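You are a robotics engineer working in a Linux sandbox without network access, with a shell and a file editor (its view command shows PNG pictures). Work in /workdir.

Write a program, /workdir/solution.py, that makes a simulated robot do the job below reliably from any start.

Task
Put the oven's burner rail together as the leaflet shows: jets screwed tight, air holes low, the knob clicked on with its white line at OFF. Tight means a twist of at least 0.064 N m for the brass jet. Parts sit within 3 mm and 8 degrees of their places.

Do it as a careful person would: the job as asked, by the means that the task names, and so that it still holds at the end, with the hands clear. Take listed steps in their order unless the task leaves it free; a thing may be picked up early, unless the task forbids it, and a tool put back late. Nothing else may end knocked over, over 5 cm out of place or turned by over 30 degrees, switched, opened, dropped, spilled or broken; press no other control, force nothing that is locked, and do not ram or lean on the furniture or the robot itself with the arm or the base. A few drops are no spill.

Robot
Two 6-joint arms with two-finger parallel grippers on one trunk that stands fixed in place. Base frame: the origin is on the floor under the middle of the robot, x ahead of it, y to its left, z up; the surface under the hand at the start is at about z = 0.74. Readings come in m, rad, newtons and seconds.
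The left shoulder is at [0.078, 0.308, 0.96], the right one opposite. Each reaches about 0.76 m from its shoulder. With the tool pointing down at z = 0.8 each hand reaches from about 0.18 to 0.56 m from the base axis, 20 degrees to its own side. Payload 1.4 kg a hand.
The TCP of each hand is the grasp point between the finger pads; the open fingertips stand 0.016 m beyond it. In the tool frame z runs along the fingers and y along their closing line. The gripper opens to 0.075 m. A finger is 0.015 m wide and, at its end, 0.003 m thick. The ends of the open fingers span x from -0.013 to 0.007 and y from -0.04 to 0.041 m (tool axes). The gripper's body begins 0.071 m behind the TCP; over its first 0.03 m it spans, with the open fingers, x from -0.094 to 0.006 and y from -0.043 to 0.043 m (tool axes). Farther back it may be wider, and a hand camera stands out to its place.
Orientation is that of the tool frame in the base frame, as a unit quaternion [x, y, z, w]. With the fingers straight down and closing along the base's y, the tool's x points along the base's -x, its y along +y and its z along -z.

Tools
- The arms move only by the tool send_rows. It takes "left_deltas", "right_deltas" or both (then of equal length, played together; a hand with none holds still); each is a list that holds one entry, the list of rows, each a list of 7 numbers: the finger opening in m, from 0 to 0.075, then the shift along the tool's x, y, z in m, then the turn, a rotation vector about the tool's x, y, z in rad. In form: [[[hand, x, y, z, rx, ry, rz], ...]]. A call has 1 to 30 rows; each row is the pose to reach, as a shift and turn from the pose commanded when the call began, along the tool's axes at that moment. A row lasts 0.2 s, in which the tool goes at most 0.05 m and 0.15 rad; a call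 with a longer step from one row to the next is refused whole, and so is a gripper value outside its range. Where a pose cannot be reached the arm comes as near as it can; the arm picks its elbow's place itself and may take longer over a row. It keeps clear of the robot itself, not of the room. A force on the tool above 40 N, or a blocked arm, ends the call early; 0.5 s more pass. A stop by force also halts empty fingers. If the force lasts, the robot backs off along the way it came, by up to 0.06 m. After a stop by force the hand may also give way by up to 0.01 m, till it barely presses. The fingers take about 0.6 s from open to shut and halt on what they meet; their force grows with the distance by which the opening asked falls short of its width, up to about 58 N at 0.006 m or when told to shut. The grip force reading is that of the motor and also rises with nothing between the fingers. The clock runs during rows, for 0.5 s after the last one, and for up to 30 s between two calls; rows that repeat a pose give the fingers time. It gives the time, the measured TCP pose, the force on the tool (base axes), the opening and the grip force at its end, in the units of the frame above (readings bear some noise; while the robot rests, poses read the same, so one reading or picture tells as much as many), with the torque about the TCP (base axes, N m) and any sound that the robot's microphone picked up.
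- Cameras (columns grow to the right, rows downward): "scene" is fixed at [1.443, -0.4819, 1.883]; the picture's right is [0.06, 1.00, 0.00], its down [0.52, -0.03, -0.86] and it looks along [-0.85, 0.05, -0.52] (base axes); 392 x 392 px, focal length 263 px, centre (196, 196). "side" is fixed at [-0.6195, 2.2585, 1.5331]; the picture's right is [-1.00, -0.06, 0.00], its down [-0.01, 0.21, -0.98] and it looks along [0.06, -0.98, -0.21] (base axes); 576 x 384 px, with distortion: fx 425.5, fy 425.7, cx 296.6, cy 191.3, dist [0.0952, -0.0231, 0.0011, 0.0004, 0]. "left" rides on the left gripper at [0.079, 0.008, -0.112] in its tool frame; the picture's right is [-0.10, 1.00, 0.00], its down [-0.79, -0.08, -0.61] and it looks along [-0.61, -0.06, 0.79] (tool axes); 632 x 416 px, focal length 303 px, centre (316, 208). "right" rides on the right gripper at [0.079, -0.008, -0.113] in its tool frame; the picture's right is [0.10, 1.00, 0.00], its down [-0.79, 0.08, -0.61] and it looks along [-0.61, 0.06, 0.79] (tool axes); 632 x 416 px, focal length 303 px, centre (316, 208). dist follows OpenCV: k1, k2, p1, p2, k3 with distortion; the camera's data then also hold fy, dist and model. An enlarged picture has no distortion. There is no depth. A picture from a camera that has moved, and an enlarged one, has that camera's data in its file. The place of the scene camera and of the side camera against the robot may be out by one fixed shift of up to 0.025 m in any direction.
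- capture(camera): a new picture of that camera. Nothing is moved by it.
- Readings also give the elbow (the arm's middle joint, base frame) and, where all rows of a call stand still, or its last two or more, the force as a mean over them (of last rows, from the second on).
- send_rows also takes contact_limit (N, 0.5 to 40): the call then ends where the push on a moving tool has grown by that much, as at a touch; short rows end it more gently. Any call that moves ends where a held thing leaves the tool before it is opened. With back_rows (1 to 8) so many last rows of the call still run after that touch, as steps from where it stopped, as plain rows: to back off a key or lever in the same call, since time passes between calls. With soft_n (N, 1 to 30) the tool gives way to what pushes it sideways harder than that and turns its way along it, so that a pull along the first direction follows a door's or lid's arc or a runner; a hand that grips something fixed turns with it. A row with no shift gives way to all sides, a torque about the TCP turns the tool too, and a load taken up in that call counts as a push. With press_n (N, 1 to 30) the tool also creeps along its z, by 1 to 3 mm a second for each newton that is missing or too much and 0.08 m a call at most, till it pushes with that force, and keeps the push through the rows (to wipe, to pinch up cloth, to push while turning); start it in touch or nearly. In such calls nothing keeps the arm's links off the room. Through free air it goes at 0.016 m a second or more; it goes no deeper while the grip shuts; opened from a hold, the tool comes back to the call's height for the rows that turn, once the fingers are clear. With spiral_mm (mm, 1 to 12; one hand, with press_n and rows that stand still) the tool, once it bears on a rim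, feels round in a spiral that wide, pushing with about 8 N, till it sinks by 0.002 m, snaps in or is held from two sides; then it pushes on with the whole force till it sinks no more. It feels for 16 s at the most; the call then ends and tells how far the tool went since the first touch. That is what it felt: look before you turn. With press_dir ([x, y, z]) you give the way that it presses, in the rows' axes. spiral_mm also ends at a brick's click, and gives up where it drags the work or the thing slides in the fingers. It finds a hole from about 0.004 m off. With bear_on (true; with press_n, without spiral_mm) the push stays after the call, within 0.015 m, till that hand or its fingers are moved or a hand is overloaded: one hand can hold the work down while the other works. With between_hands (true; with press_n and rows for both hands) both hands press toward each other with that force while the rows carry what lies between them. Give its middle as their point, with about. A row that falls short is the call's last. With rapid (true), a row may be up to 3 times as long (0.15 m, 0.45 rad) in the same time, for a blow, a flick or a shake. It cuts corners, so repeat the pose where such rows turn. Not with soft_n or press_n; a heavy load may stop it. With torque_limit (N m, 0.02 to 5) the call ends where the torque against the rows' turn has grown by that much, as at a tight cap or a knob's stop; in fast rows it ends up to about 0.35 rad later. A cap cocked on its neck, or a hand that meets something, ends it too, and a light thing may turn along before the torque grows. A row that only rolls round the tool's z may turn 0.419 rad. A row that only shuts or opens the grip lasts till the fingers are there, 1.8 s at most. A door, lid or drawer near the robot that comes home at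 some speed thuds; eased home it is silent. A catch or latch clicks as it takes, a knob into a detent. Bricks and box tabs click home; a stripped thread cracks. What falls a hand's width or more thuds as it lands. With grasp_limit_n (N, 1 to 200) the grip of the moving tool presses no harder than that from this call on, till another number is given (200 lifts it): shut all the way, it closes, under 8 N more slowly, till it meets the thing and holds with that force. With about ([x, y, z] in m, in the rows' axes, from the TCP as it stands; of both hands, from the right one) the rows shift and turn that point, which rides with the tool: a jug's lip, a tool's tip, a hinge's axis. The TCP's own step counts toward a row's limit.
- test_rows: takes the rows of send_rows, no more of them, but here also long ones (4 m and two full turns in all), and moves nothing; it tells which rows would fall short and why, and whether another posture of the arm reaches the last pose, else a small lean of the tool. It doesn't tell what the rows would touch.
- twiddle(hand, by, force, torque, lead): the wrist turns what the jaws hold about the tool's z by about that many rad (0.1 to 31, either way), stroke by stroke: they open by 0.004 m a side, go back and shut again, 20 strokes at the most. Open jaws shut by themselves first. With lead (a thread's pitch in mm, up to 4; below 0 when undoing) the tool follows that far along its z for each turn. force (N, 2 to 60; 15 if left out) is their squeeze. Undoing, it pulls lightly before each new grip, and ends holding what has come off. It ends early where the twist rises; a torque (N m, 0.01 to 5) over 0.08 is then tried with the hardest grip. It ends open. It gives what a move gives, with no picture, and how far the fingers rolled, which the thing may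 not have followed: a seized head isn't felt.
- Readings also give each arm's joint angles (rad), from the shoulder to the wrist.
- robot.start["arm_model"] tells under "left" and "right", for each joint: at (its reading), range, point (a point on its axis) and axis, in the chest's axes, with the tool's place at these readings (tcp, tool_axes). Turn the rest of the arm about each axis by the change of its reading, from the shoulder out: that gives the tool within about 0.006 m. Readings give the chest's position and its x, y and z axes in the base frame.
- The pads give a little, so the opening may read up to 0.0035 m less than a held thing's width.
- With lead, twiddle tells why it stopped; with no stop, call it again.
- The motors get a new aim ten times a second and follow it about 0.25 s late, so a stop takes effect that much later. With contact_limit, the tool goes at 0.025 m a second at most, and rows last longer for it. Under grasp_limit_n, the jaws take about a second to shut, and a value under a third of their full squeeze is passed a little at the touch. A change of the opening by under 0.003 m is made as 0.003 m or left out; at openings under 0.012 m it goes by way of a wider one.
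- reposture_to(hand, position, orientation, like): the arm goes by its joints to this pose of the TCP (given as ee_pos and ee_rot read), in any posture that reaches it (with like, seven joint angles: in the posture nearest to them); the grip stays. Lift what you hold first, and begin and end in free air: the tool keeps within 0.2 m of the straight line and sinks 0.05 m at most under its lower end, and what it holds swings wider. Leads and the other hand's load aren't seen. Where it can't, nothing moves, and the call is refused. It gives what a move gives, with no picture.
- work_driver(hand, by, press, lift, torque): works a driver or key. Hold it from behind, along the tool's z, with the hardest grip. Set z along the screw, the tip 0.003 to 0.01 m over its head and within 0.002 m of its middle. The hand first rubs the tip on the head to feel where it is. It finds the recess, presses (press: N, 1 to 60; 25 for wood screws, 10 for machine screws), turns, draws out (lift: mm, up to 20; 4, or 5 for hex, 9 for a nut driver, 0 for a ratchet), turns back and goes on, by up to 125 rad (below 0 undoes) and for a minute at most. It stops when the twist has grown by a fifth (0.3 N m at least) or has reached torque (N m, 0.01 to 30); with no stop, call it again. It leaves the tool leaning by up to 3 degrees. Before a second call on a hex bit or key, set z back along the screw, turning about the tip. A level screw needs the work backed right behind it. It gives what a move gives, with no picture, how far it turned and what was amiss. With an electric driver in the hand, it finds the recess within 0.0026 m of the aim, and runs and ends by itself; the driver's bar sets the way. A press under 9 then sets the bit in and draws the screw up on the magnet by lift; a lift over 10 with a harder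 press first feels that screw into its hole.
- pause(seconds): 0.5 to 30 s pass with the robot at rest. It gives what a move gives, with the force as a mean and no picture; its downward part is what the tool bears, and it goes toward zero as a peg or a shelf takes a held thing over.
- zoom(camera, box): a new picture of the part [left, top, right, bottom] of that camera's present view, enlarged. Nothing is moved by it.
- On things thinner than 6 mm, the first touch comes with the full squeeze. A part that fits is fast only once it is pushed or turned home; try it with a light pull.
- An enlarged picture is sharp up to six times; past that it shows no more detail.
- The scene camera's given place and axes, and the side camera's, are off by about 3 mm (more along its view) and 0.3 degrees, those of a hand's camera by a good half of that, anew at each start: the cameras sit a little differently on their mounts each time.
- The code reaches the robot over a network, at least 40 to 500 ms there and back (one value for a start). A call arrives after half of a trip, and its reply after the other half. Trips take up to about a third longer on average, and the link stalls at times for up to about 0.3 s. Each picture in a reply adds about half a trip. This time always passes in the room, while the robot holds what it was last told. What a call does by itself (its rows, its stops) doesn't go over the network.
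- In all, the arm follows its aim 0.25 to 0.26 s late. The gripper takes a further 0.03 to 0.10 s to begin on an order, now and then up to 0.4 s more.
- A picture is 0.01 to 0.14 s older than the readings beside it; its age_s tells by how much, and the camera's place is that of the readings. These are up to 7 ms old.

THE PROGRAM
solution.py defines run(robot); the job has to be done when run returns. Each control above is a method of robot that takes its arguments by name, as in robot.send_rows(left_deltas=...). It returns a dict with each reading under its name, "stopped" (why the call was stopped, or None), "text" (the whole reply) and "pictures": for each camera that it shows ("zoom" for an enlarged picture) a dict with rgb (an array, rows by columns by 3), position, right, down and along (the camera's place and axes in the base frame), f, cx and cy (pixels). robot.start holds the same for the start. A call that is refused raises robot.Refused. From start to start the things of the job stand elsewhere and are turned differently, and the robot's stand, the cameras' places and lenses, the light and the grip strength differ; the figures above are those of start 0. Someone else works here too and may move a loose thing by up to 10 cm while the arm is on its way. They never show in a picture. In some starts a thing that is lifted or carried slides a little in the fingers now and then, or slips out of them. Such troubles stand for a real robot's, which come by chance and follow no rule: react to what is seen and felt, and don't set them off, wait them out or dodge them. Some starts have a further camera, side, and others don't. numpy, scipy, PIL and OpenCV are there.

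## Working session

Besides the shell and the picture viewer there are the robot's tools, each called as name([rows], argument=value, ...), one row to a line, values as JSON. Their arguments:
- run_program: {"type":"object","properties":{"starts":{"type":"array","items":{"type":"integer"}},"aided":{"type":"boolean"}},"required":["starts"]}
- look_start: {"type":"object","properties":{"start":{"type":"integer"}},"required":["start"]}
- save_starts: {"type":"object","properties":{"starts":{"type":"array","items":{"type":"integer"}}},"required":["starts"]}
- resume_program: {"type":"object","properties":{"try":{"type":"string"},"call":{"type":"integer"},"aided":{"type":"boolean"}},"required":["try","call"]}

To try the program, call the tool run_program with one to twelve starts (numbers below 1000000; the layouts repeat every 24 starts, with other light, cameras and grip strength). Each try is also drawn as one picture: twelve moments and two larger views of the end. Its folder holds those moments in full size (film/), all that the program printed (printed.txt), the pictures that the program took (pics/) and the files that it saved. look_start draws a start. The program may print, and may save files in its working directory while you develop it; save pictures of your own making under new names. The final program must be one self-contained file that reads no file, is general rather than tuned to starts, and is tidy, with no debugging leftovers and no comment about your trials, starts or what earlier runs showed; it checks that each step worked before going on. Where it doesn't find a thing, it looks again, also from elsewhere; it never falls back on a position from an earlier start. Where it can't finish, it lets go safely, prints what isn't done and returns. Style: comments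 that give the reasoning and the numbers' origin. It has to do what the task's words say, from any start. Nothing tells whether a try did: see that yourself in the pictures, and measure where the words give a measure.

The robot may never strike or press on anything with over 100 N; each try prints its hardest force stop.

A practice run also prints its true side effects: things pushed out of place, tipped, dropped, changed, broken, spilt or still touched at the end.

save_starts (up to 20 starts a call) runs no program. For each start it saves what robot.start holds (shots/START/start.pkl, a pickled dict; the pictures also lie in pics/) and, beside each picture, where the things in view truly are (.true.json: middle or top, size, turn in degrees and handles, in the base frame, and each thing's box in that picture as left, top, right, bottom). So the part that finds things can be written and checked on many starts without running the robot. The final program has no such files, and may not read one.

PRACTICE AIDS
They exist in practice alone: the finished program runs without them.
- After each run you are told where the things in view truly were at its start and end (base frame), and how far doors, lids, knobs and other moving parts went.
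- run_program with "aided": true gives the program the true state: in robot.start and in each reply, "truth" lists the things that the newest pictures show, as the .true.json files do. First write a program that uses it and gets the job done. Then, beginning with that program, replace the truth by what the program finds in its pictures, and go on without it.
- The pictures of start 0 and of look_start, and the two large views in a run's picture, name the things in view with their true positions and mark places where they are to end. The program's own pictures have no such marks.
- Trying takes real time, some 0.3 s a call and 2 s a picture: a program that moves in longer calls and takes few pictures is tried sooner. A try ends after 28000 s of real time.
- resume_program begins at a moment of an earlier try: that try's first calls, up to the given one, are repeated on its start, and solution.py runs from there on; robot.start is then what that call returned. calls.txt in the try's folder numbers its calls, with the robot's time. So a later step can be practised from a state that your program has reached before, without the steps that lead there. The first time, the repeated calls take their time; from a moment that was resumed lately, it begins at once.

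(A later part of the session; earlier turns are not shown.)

run_program(starts=[50,54,55,56,57,58,59,62,63,64,65,69], aided=true)

```text
start 50: the program ran to its end; ended at 34 s after 19 calls; force stops 0; side effects: none; picture: runs/020_start50/film.png
truly, at the start (base frame, m): burner rail middle [0.517, 0.227, 0.763], turned 94.0 degrees; long mixer tube middle [0.299, 0.429, 0.777], turned 148.0 degrees; large burner head middle [0.29, 0.089, 0.753], turned 145.0 degrees; short mixer tube middle [0.28, 0.488, 0.765], turned 53.0 degrees; small burner head middle [0.482, 0.006, 0.753], turned 94.0 degrees; long mixer tube middle [0.396, 0.255, 0.777], turned -140.0 degrees; large burner head middle [0.358, -0.028, 0.753], turned -64.0 degrees; brass jet middle [0.357, 0.393, 0.749], turned 46.0 degrees; brass jet middle [0.292, 0.342, 0.749], turned -95.0 degrees; brass jet middle [0.291, 0.287, 0.749], turned 46.0 degrees; gas knob middle [0.342, 0.173, 0.753], turned -155.0 degrees; grill bar middle [0.365, 0.655, 0.75], turned -90.0 degrees
truly, at the end (base frame, m): burner rail middle [0.517, 0.227, 0.763], turned 94.0 degrees; long mixer tube middle [0.299, 0.429, 0.777], turned 148.0 degrees; large burner head middle [0.29, 0.089, 0.753], turned 145.0 degrees; short mixer tube middle [0.28, 0.488, 0.765], turned 53.0 degrees; small burner head middle [0.482, 0.006, 0.753], turned 94.0 degrees; long mixer tube middle [0.396, 0.255, 0.777], turned -140.0 degrees; large burner head middle [0.358, -0.028, 0.753], turned -64.0 degrees; brass jet middle [0.357, 0.393, 0.749], turned 46.0 degrees; brass jet middle [0.292, 0.342, 0.749], turned -95.0 degrees; brass jet middle [0.291, 0.287, 0.749], turned 46.0 degrees; gas knob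 middle [0.342, 0.173, 0.753], turned -155.0 degrees; grill bar middle [0.365, 0.655, 0.75], turned -90.0 degrees; grill bar middle [0.365, 0.705, 0.75], turned -90.0 degrees; grill bar middle [0.365, 0.755, 0.75], turned -90.0 degrees; coal grate middle [0.561, 0.655, 0.751], turned -90.0 degrees; grease cup middle [0.35, 0.85, 0.758], turned -90.0 degrees

start 54: the program ran to its end; ended at 29 s after 19 calls; force stops 0; side effects: none; picture: runs/020_start54/film.png
truly, at the start (base frame, m): burner rail middle [0.553, 0.085, 0.763], turned -91.0 degrees; long mixer tube middle [0.524, 0.318, 0.777], turned 119.0 degrees; large burner head middle [0.38, 0.235, 0.753], turned -130.0 degrees; short mixer tube middle [0.395, 0.139, 0.765], turned -15.0 degrees; small burner head middle [0.592, -0.161, 0.753], turned -30.0 degrees; long mixer tube middle [0.409, 0.375, 0.777], turned 156.0 degrees; large burner head middle [0.454, -0.129, 0.753], turned 150.0 degrees; brass jet middle [0.378, 0.04, 0.749], turned -166.0 degrees; brass jet middle [0.433, -0.027, 0.749], turned -152.0 degrees; brass jet middle [0.351, -0.005, 0.749], turned -97.0 degrees; gas knob middle [0.329, -0.149, 0.753], turned 129.0 degrees
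truly, at the end (base frame, m): burner rail middle [0.553, 0.085, 0.763], turned -91.0 degrees; long mixer tube middle [0.524, 0.318, 0.777], turned 119.0 degrees; large burner head middle [0.38, 0.235, 0.753], turned -130.0 degrees; short mixer tube middle [0.395, 0.139, 0.765], turned -15.0 degrees; small burner head middle [0.592, -0.161, 0.753], turned -30.0 degrees; long mixer tube middle [0.409, 0.375, 0.777], turned 156.0 degrees; large burner head middle [0.454, -0.129, 0.753], turned 150.0 degrees; brass jet middle [0.378, 0.04, 0.749], turned -166.0 degrees; brass jet middle [0.433, -0.027, 0.749], turned -152.0 degrees; brass jet middle [0.351, -0.005, 0.749], turned -97.0 degrees; gas knob middle [0.329, -0.149, 0.753], turned 129.0 degrees; grill bar middle [0.415, 0.505, 0.75], turned -90.0 degrees; grill bar middle [0.415, 0.555, 0.75], turned -90.0 degrees; grill bar middle [0.415, 0.605, 0.75], turned -90.0 degrees; grease cup middle [0.4, 0.7, 0.758], turned -90.0 degrees; grease gutter middle [0.335, 0.8, 0.748], turned -90.0 degrees

start 55: the program ran to its end; ended at 37 s after 19 calls; force stops 0; side effects: none; picture: runs/020_start55/film.png
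truly, at the start (base frame, m): burner rail middle [0.625, 0.267, 0.763], turned -91.0 degrees; long mixer tube middle [0.501, 0.278, 0.777], turned 152.0 degrees; large burner head middle [0.594, -0.018, 0.753], turned 87.0 degrees; short mixer tube middle [0.396, 0.47, 0.765], turned -46.0 degrees; small burner head middle [0.407, -0.011, 0.753], turned 119.0 degrees; long mixer tube middle [0.399, 0.24, 0.777], turned 11.0 degrees; large burner head middle [0.474, 0.097, 0.753], turned 18.0 degrees; brass jet middle [0.49, 0.497, 0.749], turned -119.0 degrees; brass jet middle [0.444, 0.401, 0.749], turned -122.0 degrees; brass jet middle [0.503, 0.18, 0.749], turned -59.0 degrees; gas knob middle [0.385, 0.099, 0.753], turned -92.0 degrees
truly, at the end (base frame, m): burner rail middle [0.625, 0.267, 0.763], turned -91.0 degrees; long mixer tube middle [0.501, 0.278, 0.777], turned 152.0 degrees; large burner head middle [0.594, -0.018, 0.753], turned 87.0 degrees; short mixer tube middle [0.396, 0.47, 0.765], turned -46.0 degrees; small burner head middle [0.407, -0.011, 0.753], turned 119.0 degrees; long mixer tube middle [0.399, 0.24, 0.777], turned 11.0 degrees; large burner head middle [0.474, 0.097, 0.753], turned 18.0 degrees; brass jet middle [0.444, 0.401, 0.749], turned -122.0 degrees; gas knob middle [0.385, 0.099, 0.753], turned -92.0 degrees; grill bar middle [0.465, 0.655, 0.75], turned -90.0 degrees; grill bar middle [0.465, 0.705, 0.75], turned -90.0 degrees; grill bar middle [0.465, 0.755, 0.75], turned -90.0 degrees

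start 56: the program ran to its end; ended at 30 s after 19 calls; force stops 0; side effects: none; picture: runs/020_start56/film.png
truly, at the start (base frame, m): burner rail middle [0.501, 0.158, 0.763], turned -97.0 degrees; long mixer tube middle [0.346, 0.546, 0.777], turned 156.0 degrees; large burner head middle [0.333, 0.137, 0.753], turned 121.0 degrees; short mixer tube middle [0.312, 0.214, 0.765], turned 29.0 degrees; small burner head middle [0.379, -0.131, 0.753], turned 56.0 degrees; long mixer tube middle [0.385, 0.475, 0.777], turned -72.0 degrees; large burner head middle [0.498, -0.091, 0.753], turned -141.0 degrees; brass jet middle [0.379, 0.304, 0.749], turned 94.0 degrees; brass jet middle [0.377, 0.207, 0.749], turned 109.0 degrees; brass jet middle [0.254, 0.23, 0.749], turned -132.0 degrees; gas knob middle [0.384, -0.033, 0.753], turned -59.0 degrees; leaflet middle [0.717, 0.129, 0.873], turned -89.0 degrees
truly, at the end (base frame, m): burner rail middle [0.501, 0.158, 0.763], turned -97.0 degrees; long mixer tube middle [0.346, 0.546, 0.777], turned 156.0 degrees; large burner head middle [0.333, 0.137, 0.753], turned 121.0 degrees; short mixer tube middle [0.312, 0.214, 0.765], turned 29.0 degrees; small burner head middle [0.379, -0.131, 0.753], turned 56.0 degrees; long mixer tube middle [0.385, 0.475, 0.777], turned -72.0 degrees; large burner head middle [0.498, -0.091, 0.753], turned -141.0 degrees; brass jet middle [0.379, 0.304, 0.749], turned 94.0 degrees; brass jet middle [0.377, 0.207, 0.749], turned 109.0 degrees; brass jet middle [0.254, 0.23, 0.749], turned -132.0 degrees; gas knob middle [0.384, -0.033, 0.753], turned -59.0 degrees; grill bar middle [0.365, 0.605, 0.75], turned -90.0 degrees; grill bar middle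 [0.365, 0.655, 0.75], turned -90.0 degrees; grill bar middle [0.365, 0.705, 0.75], turned -90.0 degrees; grease cup middle [0.35, 0.8, 0.758], turned -90.0 degrees; coal grate middle [0.561, 0.605, 0.751], turned -90.0 degrees

start 57: the program ran to its end; ended at 31 s after 19 calls; force stops 0; side effects: none; picture: runs/020_start57/film.png
truly, at the start (base frame, m): burner rail middle [0.465, 0.111, 0.763], turned -67.0 degrees; long mixer tube middle [0.424, 0.383, 0.777], turned -174.0 degrees; large burner head middle [0.296, -0.139, 0.753], turned 109.0 degrees; short mixer tube middle [0.318, 0.283, 0.765], turned 14.0 degrees; small burner head middle [0.34, -0.237, 0.753], turned 52.0 degrees; long mixer tube middle [0.543, 0.336, 0.777], turned -19.0 degrees; large burner head middle [0.433, -0.23, 0.753], turned -16.0 degrees; brass jet middle [0.297, 0.21, 0.749], turned 66.0 degrees; brass jet middle [0.297, -0.018, 0.749], turned -121.0 degrees; brass jet middle [0.314, 0.121, 0.749], turned 124.0 degrees; gas knob middle [0.367, -0.091, 0.753], turned 6.0 degrees; grill bar middle [0.365, 0.505, 0.75], turned -90.0 degrees; grill bar middle [0.365, 0.555, 0.75], turned -90.0 degrees; grill bar middle [0.365, 0.605, 0.75], turned -90.0 degrees; grease cup middle [0.35, 0.7, 0.758], turned -90.0 degrees; coal grate middle [0.561, 0.505, 0.751], turned -90.0 degrees
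truly, at the end (base frame, m): burner rail middle [0.465, 0.111, 0.763], turned -67.0 degrees; long mixer tube middle [0.424, 0.383, 0.777], turned -174.0 degrees; large burner head middle [0.296, -0.139, 0.753], turned 109.0 degrees; short mixer tube middle [0.318, 0.283, 0.765], turned 14.0 degrees; small burner head middle [0.34, -0.237, 0.753], turned 52.0 degrees; long mixer tube middle [0.543, 0.336, 0.777], turned -19.0 degrees; large burner head middle [0.433, -0.23, 0.753], turned -16.0 degrees; brass jet middle [0.297, 0.21, 0.749], turned 66.0 degrees; brass jet middle [0.297, -0.018, 0.749], turned -121.0 degrees; brass jet middle [0.314, 0.121, 0.749], turned 124.0 degrees; gas knob middle [0.367, -0.091, 0.753], turned 6.0 degrees; grill bar middle [0.365, 0.505, 0.75], turned -90.0 degrees; grill bar middle [0.365, 0.555, 0.75], turned -90.0 degrees; grill bar middle [0.365, 0.605, 0.75], turned -90.0 degrees; grease cup middle [0.35, 0.7, 0.758], turned -90.0 degrees; grease gutter middle [0.285, 0.8, 0.748], turned -90.0 degrees

start 58: the program ran to its end; ended at 32 s after 19 calls; force stops 0; side effects: none; picture: runs/020_start58/film.png
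truly, at the start (base frame, m): burner rail middle [0.53, 0.13, 0.763], turned -90.0 degrees; long mixer tube middle [0.319, 0.34, 0.777], turned -18.0 degrees; large burner head middle [0.356, -0.1, 0.753], turned 54.0 degrees; short mixer tube middle [0.376, 0.349, 0.765], turned 109.0 degrees; small burner head middle [0.353, 0.154, 0.753], turned 132.0 degrees; long mixer tube middle [0.629, 0.135, 0.777], turned 60.0 degrees; large burner head middle [0.424, -0.202, 0.753], turned -108.0 degrees; brass jet middle [0.422, 0.266, 0.749], turned -119.0 degrees; brass jet middle [0.424, 0.218, 0.749], turned -157.0 degrees; brass jet middle [0.419, 0.144, 0.749], turned -92.0 degrees; gas knob middle [0.392, 0.069, 0.753], turned 165.0 degrees; grill bar middle [0.415, 0.555, 0.75], turned -90.0 degrees; leaflet middle [0.764, 0.12, 0.873], turned -91.0 degrees
truly, at the end (base frame, m): burner rail middle [0.53, 0.13, 0.763], turned -90.0 degrees; long mixer tube middle [0.319, 0.34, 0.777], turned -18.0 degrees; large burner head middle [0.356, -0.1, 0.753], turned 54.0 degrees; short mixer tube middle [0.376, 0.349, 0.765], turned 109.0 degrees; small burner head middle [0.353, 0.154, 0.753], turned 132.0 degrees; long mixer tube middle [0.629, 0.135, 0.777], turned 60.0 degrees; large burner head middle [0.424, -0.202, 0.753], turned -108.0 degrees; brass jet middle [0.422, 0.266, 0.749], turned -119.0 degrees; brass jet middle [0.424, 0.218, 0.749], turned -157.0 degrees; brass jet middle [0.419, 0.144, 0.749], turned -92.0 degrees; gas knob middle [0.392, 0.069, 0.753], turned 165.0 degrees; grill bar middle [0.415, 0.555, 0.75], turned -90.0 degrees; grill bar middle [0.415, 0.605, 0.75], turned -90.0 degrees; grill bar middle [0.415, 0.655, 0.75], turned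 -90.0 degrees; grease cup middle [0.4, 0.75, 0.758], turned -90.0 degrees; grease gutter middle [0.335, 0.85, 0.748], turned -90.0 degrees

start 59: the program ran to its end; ended at 30 s after 19 calls; force stops 0; side effects: none; picture: runs/020_start59/film.png
truly, at the start (base frame, m): burner rail middle [0.429, 0.154, 0.763], turned -88.0 degrees; long mixer tube middle [0.29, 0.354, 0.777], turned 4.0 degrees; large burner head middle [0.258, 0.023, 0.753], turned 173.0 degrees; short mixer tube middle [0.279, 0.194, 0.765], turned -139.0 degrees; small burner head middle [0.275, -0.088, 0.753], turned -24.0 degrees; long mixer tube middle [0.535, 0.191, 0.777], turned -39.0 degrees; large burner head middle [0.416, -0.074, 0.753], turned -104.0 degrees; brass jet middle [0.292, 0.411, 0.749], turned 71.0 degrees; brass jet middle [0.285, 0.301, 0.749], turned 137.0 degrees; brass jet middle [0.278, 0.146, 0.749], turned -69.0 degrees; gas knob middle [0.308, 0.094, 0.753], turned -80.0 degrees; leaflet middle [0.667, 0.202, 0.873], turned -90.0 degrees; grill bar middle [0.315, 0.605, 0.75], turned -90.0 degrees
truly, at the end (base frame, m): burner rail middle [0.429, 0.154, 0.763], turned -88.0 degrees; long mixer tube middle [0.29, 0.354, 0.777], turned 4.0 degrees; large burner head middle [0.258, 0.023, 0.753], turned 173.0 degrees; short mixer tube middle [0.279, 0.194, 0.765], turned -139.0 degrees; small burner head middle [0.275, -0.088, 0.753], turned -24.0 degrees; long mixer tube middle [0.535, 0.191, 0.777], turned -39.0 degrees; large burner head middle [0.416, -0.074, 0.753], turned -104.0 degrees; brass jet middle [0.292, 0.411, 0.749], turned 71.0 degrees; brass jet middle [0.285, 0.301, 0.749], turned 137.0 degrees; brass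 jet middle [0.278, 0.146, 0.749], turned -69.0 degrees; gas knob middle [0.308, 0.094, 0.753], turned -80.0 degrees; grill bar middle [0.315, 0.605, 0.75], turned -90.0 degrees; grill bar middle [0.315, 0.655, 0.75], turned -90.0 degrees; grill bar middle [0.315, 0.705, 0.75], turned -90.0 degrees; coal grate middle [0.511, 0.605, 0.751], turned -90.0 degrees; grease cup middle [0.3, 0.8, 0.758], turned -90.0 degrees

start 62: the program ran to its end; ended at 29 s after 19 calls; force stops 0; side effects: none; picture: runs/020_start62/film.png
truly, at the start (base frame, m): burner rail middle [0.45, 0.215, 0.763], turned -91.0 degrees; long mixer tube middle [0.397, 0.456, 0.777], turned -22.0 degrees; large burner head middle [0.279, -0.063, 0.753], turned -166.0 degrees; short mixer tube middle [0.34, 0.141, 0.765], turned -93.0 degrees; small burner head middle [0.317, -0.156, 0.753], turned 19.0 degrees; long mixer tube middle [0.225, 0.279, 0.777], turned -70.0 degrees; large burner head middle [0.484, -0.061, 0.753], turned 62.0 degrees; brass jet middle [0.347, 0.393, 0.749], turned -2.0 degrees; brass jet middle [0.302, 0.242, 0.749], turned -7.0 degrees; brass jet middle [0.349, 0.226, 0.749], turned -136.0 degrees; gas knob middle [0.247, 0.137, 0.753], turned -61.0 degrees; leaflet middle [0.651, 0.2, 0.873], turned -88.0 degrees; grill bar middle [0.315, 0.605, 0.75], turned -90.0 degrees
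truly, at the end (base frame, m): burner rail middle [0.45, 0.215, 0.763], turned -91.0 degrees; long mixer tube middle [0.397, 0.456, 0.777], turned -22.0 degrees; large burner head middle [0.279, -0.063, 0.753], turned -166.0 degrees; short mixer tube middle [0.34, 0.141, 0.765], turned -93.0 degrees; small burner head middle [0.317, -0.156, 0.753], turned 19.0 degrees; long mixer tube middle [0.225, 0.279, 0.777], turned -70.0 degrees; large burner head middle [0.484, -0.061, 0.753], turned 62.0 degrees; brass jet middle [0.347, 0.393, 0.749], turned -2.0 degrees; brass jet middle [0.302, 0.242, 0.749], turned -7.0 degrees; brass jet middle [0.349, 0.226, 0.749], turned -136.0 degrees; gas knob middle [0.247, 0.137, 0.753], turned -61.0 degrees; grill bar middle [0.315, 0.605, 0.75], turned -90.0 degrees; grill bar middle [0.315, 0.655, 0.75], turned -90.0 degrees; grill bar middle [0.315, 0.705, 0.75], turned -90.0 degrees; coal grate middle [0.511, 0.605, 0.751], turned -90.0 degrees; grease cup middle [0.3, 0.8, 0.758], turned -90.0 degrees

start 63: the program ran to its end; ended at 29 s after 19 calls; force stops 0; side effects: none; picture: runs/020_start63/film.png
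truly, at the start (base frame, m): burner rail middle [0.562, 0.027, 0.763], turned -84.0 degrees; long mixer tube middle [0.307, 0.118, 0.777], turned 69.0 degrees; large burner head middle [0.431, -0.128, 0.753], turned -15.0 degrees; short mixer tube middle [0.452, 0.406, 0.765], turned -29.0 degrees; small burner head middle [0.593, -0.198, 0.753], turned 78.0 degrees; long mixer tube middle [0.354, 0.263, 0.777], turned -16.0 degrees; large burner head middle [0.351, -0.003, 0.753], turned -143.0 degrees; brass jet middle [0.506, 0.261, 0.749], turned 56.0 degrees; brass jet middle [0.424, 0.073, 0.749], turned 89.0 degrees; brass jet middle [0.448, -0.006, 0.749], turned -151.0 degrees; gas knob middle [0.342, -0.108, 0.753], turned -37.0 degrees; grill bar middle [0.415, 0.505, 0.75], turned -90.0 degrees; grill bar middle [0.415, 0.555, 0.75], turned -90.0 degrees; grill bar middle [0.415, 0.605, 0.75], turned -90.0 degrees; grease cup middle [0.4, 0.7, 0.758], turned -90.0 degrees; coal grate middle [0.611, 0.505, 0.751], turned -90.0 degrees
truly, at the end (base frame, m): burner rail middle [0.562, 0.027, 0.763], turned -84.0 degrees; long mixer tube middle [0.307, 0.118, 0.777], turned 69.0 degrees; large burner head middle [0.431, -0.128, 0.753], turned -15.0 degrees; short mixer tube middle [0.452, 0.406, 0.765], turned -29.0 degrees; small burner head middle [0.593, -0.198, 0.753], turned 78.0 degrees; long mixer tube middle [0.354, 0.263, 0.777], turned -16.0 degrees; large burner head middle [0.351, -0.003, 0.753], turned -143.0 degrees; brass jet middle [0.506, 0.261, 0.749], turned 56.0 degrees; brass jet middle [0.424, 0.073, 0.749], turned 89.0 degrees; brass jet middle [0.448, -0.006, 0.749], turned -151.0 degrees; gas knob middle [0.342, -0.108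, 0.753], turned -37.0 degrees; grill bar middle [0.415, 0.505, 0.75], turned -90.0 degrees; grill bar middle [0.415, 0.555, 0.75], turned -90.0 degrees; grill bar middle [0.415, 0.605, 0.75], turned -90.0 degrees; grease cup middle [0.4, 0.7, 0.758], turned -90.0 degrees; grease gutter middle [0.335, 0.8, 0.748], turned -90.0 degrees

start 64: the program ran to its end; ended at 31 s after 19 calls; force stops 0; side effects: none; picture: runs/020_start64/film.png
truly, at the start (base frame, m): burner rail middle [0.598, 0.145, 0.763], turned -91.0 degrees; long mixer tube middle [0.536, 0.427, 0.777], turned -12.0 degrees; large burner head middle [0.423, -0.071, 0.753], turned 120.0 degrees; short mixer tube middle [0.481, 0.379, 0.765], turned 78.0 degrees; small burner head middle [0.486, 0.287, 0.753], turned -84.0 degrees; long mixer tube middle [0.598, 0.354, 0.777], turned 175.0 degrees; large burner head middle [0.633, -0.064, 0.753], turned 96.0 degrees; brass jet middle [0.44, 0.459, 0.749], turned 66.0 degrees; brass jet middle [0.471, 0.214, 0.749], turned 18.0 degrees; brass jet middle [0.406, 0.246, 0.749], turned 179.0 degrees; gas knob middle [0.427, 0.066, 0.753], turned -156.0 degrees; grill bar middle [0.465, 0.605, 0.75], turned -90.0 degrees; grill bar middle [0.465, 0.655, 0.75], turned -90.0 degrees
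truly, at the end (base frame, m): burner rail middle [0.598, 0.145, 0.763], turned -91.0 degrees; long mixer tube middle [0.536, 0.427, 0.777], turned -12.0 degrees; large burner head middle [0.423, -0.071, 0.753], turned 120.0 degrees; short mixer tube middle [0.481, 0.379, 0.765], turned 78.0 degrees; small burner head middle [0.486, 0.287, 0.753], turned -84.0 degrees; long mixer tube middle [0.598, 0.354, 0.777], turned 175.0 degrees; large burner head middle [0.633, -0.064, 0.753], turned 96.0 degrees; brass jet middle [0.44, 0.459, 0.749], turned 66.0 degrees; brass jet middle [0.471, 0.214, 0.749], turned 18.0 degrees; brass jet middle [0.406, 0.246, 0.749], turned 179.0 degrees; gas knob middle [0.427, 0.066, 0.753], turned -156.0 degrees; grill bar middle [0.465, 0.605, 0.75], turned -90.0 degrees; grill bar middle [0.465, 0.655, 0.75], turned -90.0 degrees; grill bar middle [0.465, 0.705, 0.75], turned -90.0 degrees; grease cup middle [0.45, 0.8, 0.758], turned -90.0 degrees

start 65: the program ran to its end; ended at 33 s after 19 calls; force stops 0; side effects: none; picture: runs/020_start65/film.png
truly, at the start (base frame, m): burner rail middle [0.609, 0.179, 0.763], turned -98.0 degrees; long mixer tube middle [0.683, 0.426, 0.777], turned 93.0 degrees; large burner head middle [0.453, -0.046, 0.753], turned -54.0 degrees; short mixer tube middle [0.558, 0.396, 0.765], turned -96.0 degrees; small burner head middle [0.377, 0.09, 0.753], turned 155.0 degrees; long mixer tube middle [0.443, 0.506, 0.777], turned 94.0 degrees; large burner head middle [0.598, -0.075, 0.753], turned 38.0 degrees; brass jet middle [0.415, 0.216, 0.749], turned -130.0 degrees; brass jet middle [0.472, 0.229, 0.749], turned 9.0 degrees; brass jet middle [0.489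, 0.024, 0.751], turned -120.0 degrees; gas knob middle [0.49, 0.142, 0.753], turned 174.0 degrees; grill bar middle [0.465, 0.605, 0.75], turned -90.0 degrees; grill bar middle [0.465, 0.655, 0.75], turned -90.0 degrees; grill bar middle [0.465, 0.705, 0.75], turned -90.0 degrees
truly, at the end (base frame, m): burner rail middle [0.609, 0.179, 0.763], turned -98.0 degrees; long mixer tube middle [0.683, 0.426, 0.777], turned 93.0 degrees; large burner head middle [0.453, -0.046, 0.753], turned -54.0 degrees; short mixer tube middle [0.558, 0.396, 0.765], turned -96.0 degrees; small burner head middle [0.377, 0.09, 0.753], turned 155.0 degrees; long mixer tube middle [0.443, 0.506, 0.777], turned 94.0 degrees; large burner head middle [0.598, -0.075, 0.753], turned 38.0 degrees; brass jet middle [0.415, 0.216, 0.749], turned -130.0 degrees; brass jet middle [0.472, 0.229, 0.749], turned 9.0 degrees; brass jet middle [0.489, 0.024, 0.751], turned -120.0 degrees; gas knob middle [0.49, 0.142, 0.753], turned 174.0 degrees; grill bar middle [0.465, 0.605, 0.75], turned -90.0 degrees; grill bar middle [0.465, 0.655, 0.75], turned -90.0 degrees; grill bar middle [0.465, 0.705, 0.75], turned -90.0 degrees; grease cup middle [0.45, 0.8, 0.758], turned -90.0 degrees

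start 69: the program ran to its end; ended at 39 s after 19 calls; force stops 0; side effects: none; picture: runs/020_start69/film.png
truly, at the start (base frame, m): burner rail middle [0.507, 0.074, 0.763], turned 95.0 degrees; long mixer tube middle [0.404, 0.341, 0.777], turned 128.0 degrees; large burner head middle [0.369, -0.081, 0.753], turned 116.0 degrees; short mixer tube middle [0.333, 0.341, 0.765], turned 87.0 degrees; small burner head middle [0.572, -0.146, 0.753], turned 61.0 degrees; long mixer tube middle [0.311, 0.29, 0.777], turned -19.0 degrees; large burner head middle [0.308, 0.062, 0.753], turned 140.0 degrees; brass jet middle [0.502, 0.256, 0.749], turned 92.0 degrees; brass jet middle [0.366, 0.159, 0.749], turned -154.0 degrees; brass jet middle [0.401, 0.081, 0.749], turned -39.0 degrees; gas knob middle [0.292, -0.023, 0.753], turned 47.0 degrees; grill bar middle [0.365, 0.505, 0.75], turned -90.0 degrees; leaflet middle [0.71, 0.113, 0.873], turned -89.0 degrees
truly, at the end (base frame, m): burner rail middle [0.507, 0.074, 0.763], turned 95.0 degrees; long mixer tube middle [0.404, 0.341, 0.777], turned 128.0 degrees; large burner head middle [0.369, -0.081, 0.753], turned 116.0 degrees; short mixer tube middle [0.333, 0.341, 0.765], turned 87.0 degrees; small burner head middle [0.572, -0.146, 0.753], turned 61.0 degrees; long mixer tube middle [0.311, 0.29, 0.777], turned -19.0 degrees; large burner head middle [0.308, 0.062, 0.753], turned 140.0 degrees; brass jet middle [0.502, 0.256, 0.749], turned 92.0 degrees; brass jet middle [0.366, 0.159, 0.749], turned -154.0 degrees; brass jet middle [0.401, 0.081, 0.749], turned -39.0 degrees; gas knob middle [0.292, -0.023, 0.753], turned 47.0 degrees; grill bar middle [0.365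, 0.505, 0.75], turned -90.0 degrees; grill bar middle [0.365, 0.555, 0.75], turned -90.0 degrees; grill bar middle [0.365, 0.605, 0.75], turned -90.0 degrees; grease cup middle [0.35, 0.7, 0.758], turned -90.0 degrees; grease gutter middle [0.285, 0.8, 0.748], turned -90.0 degrees
```

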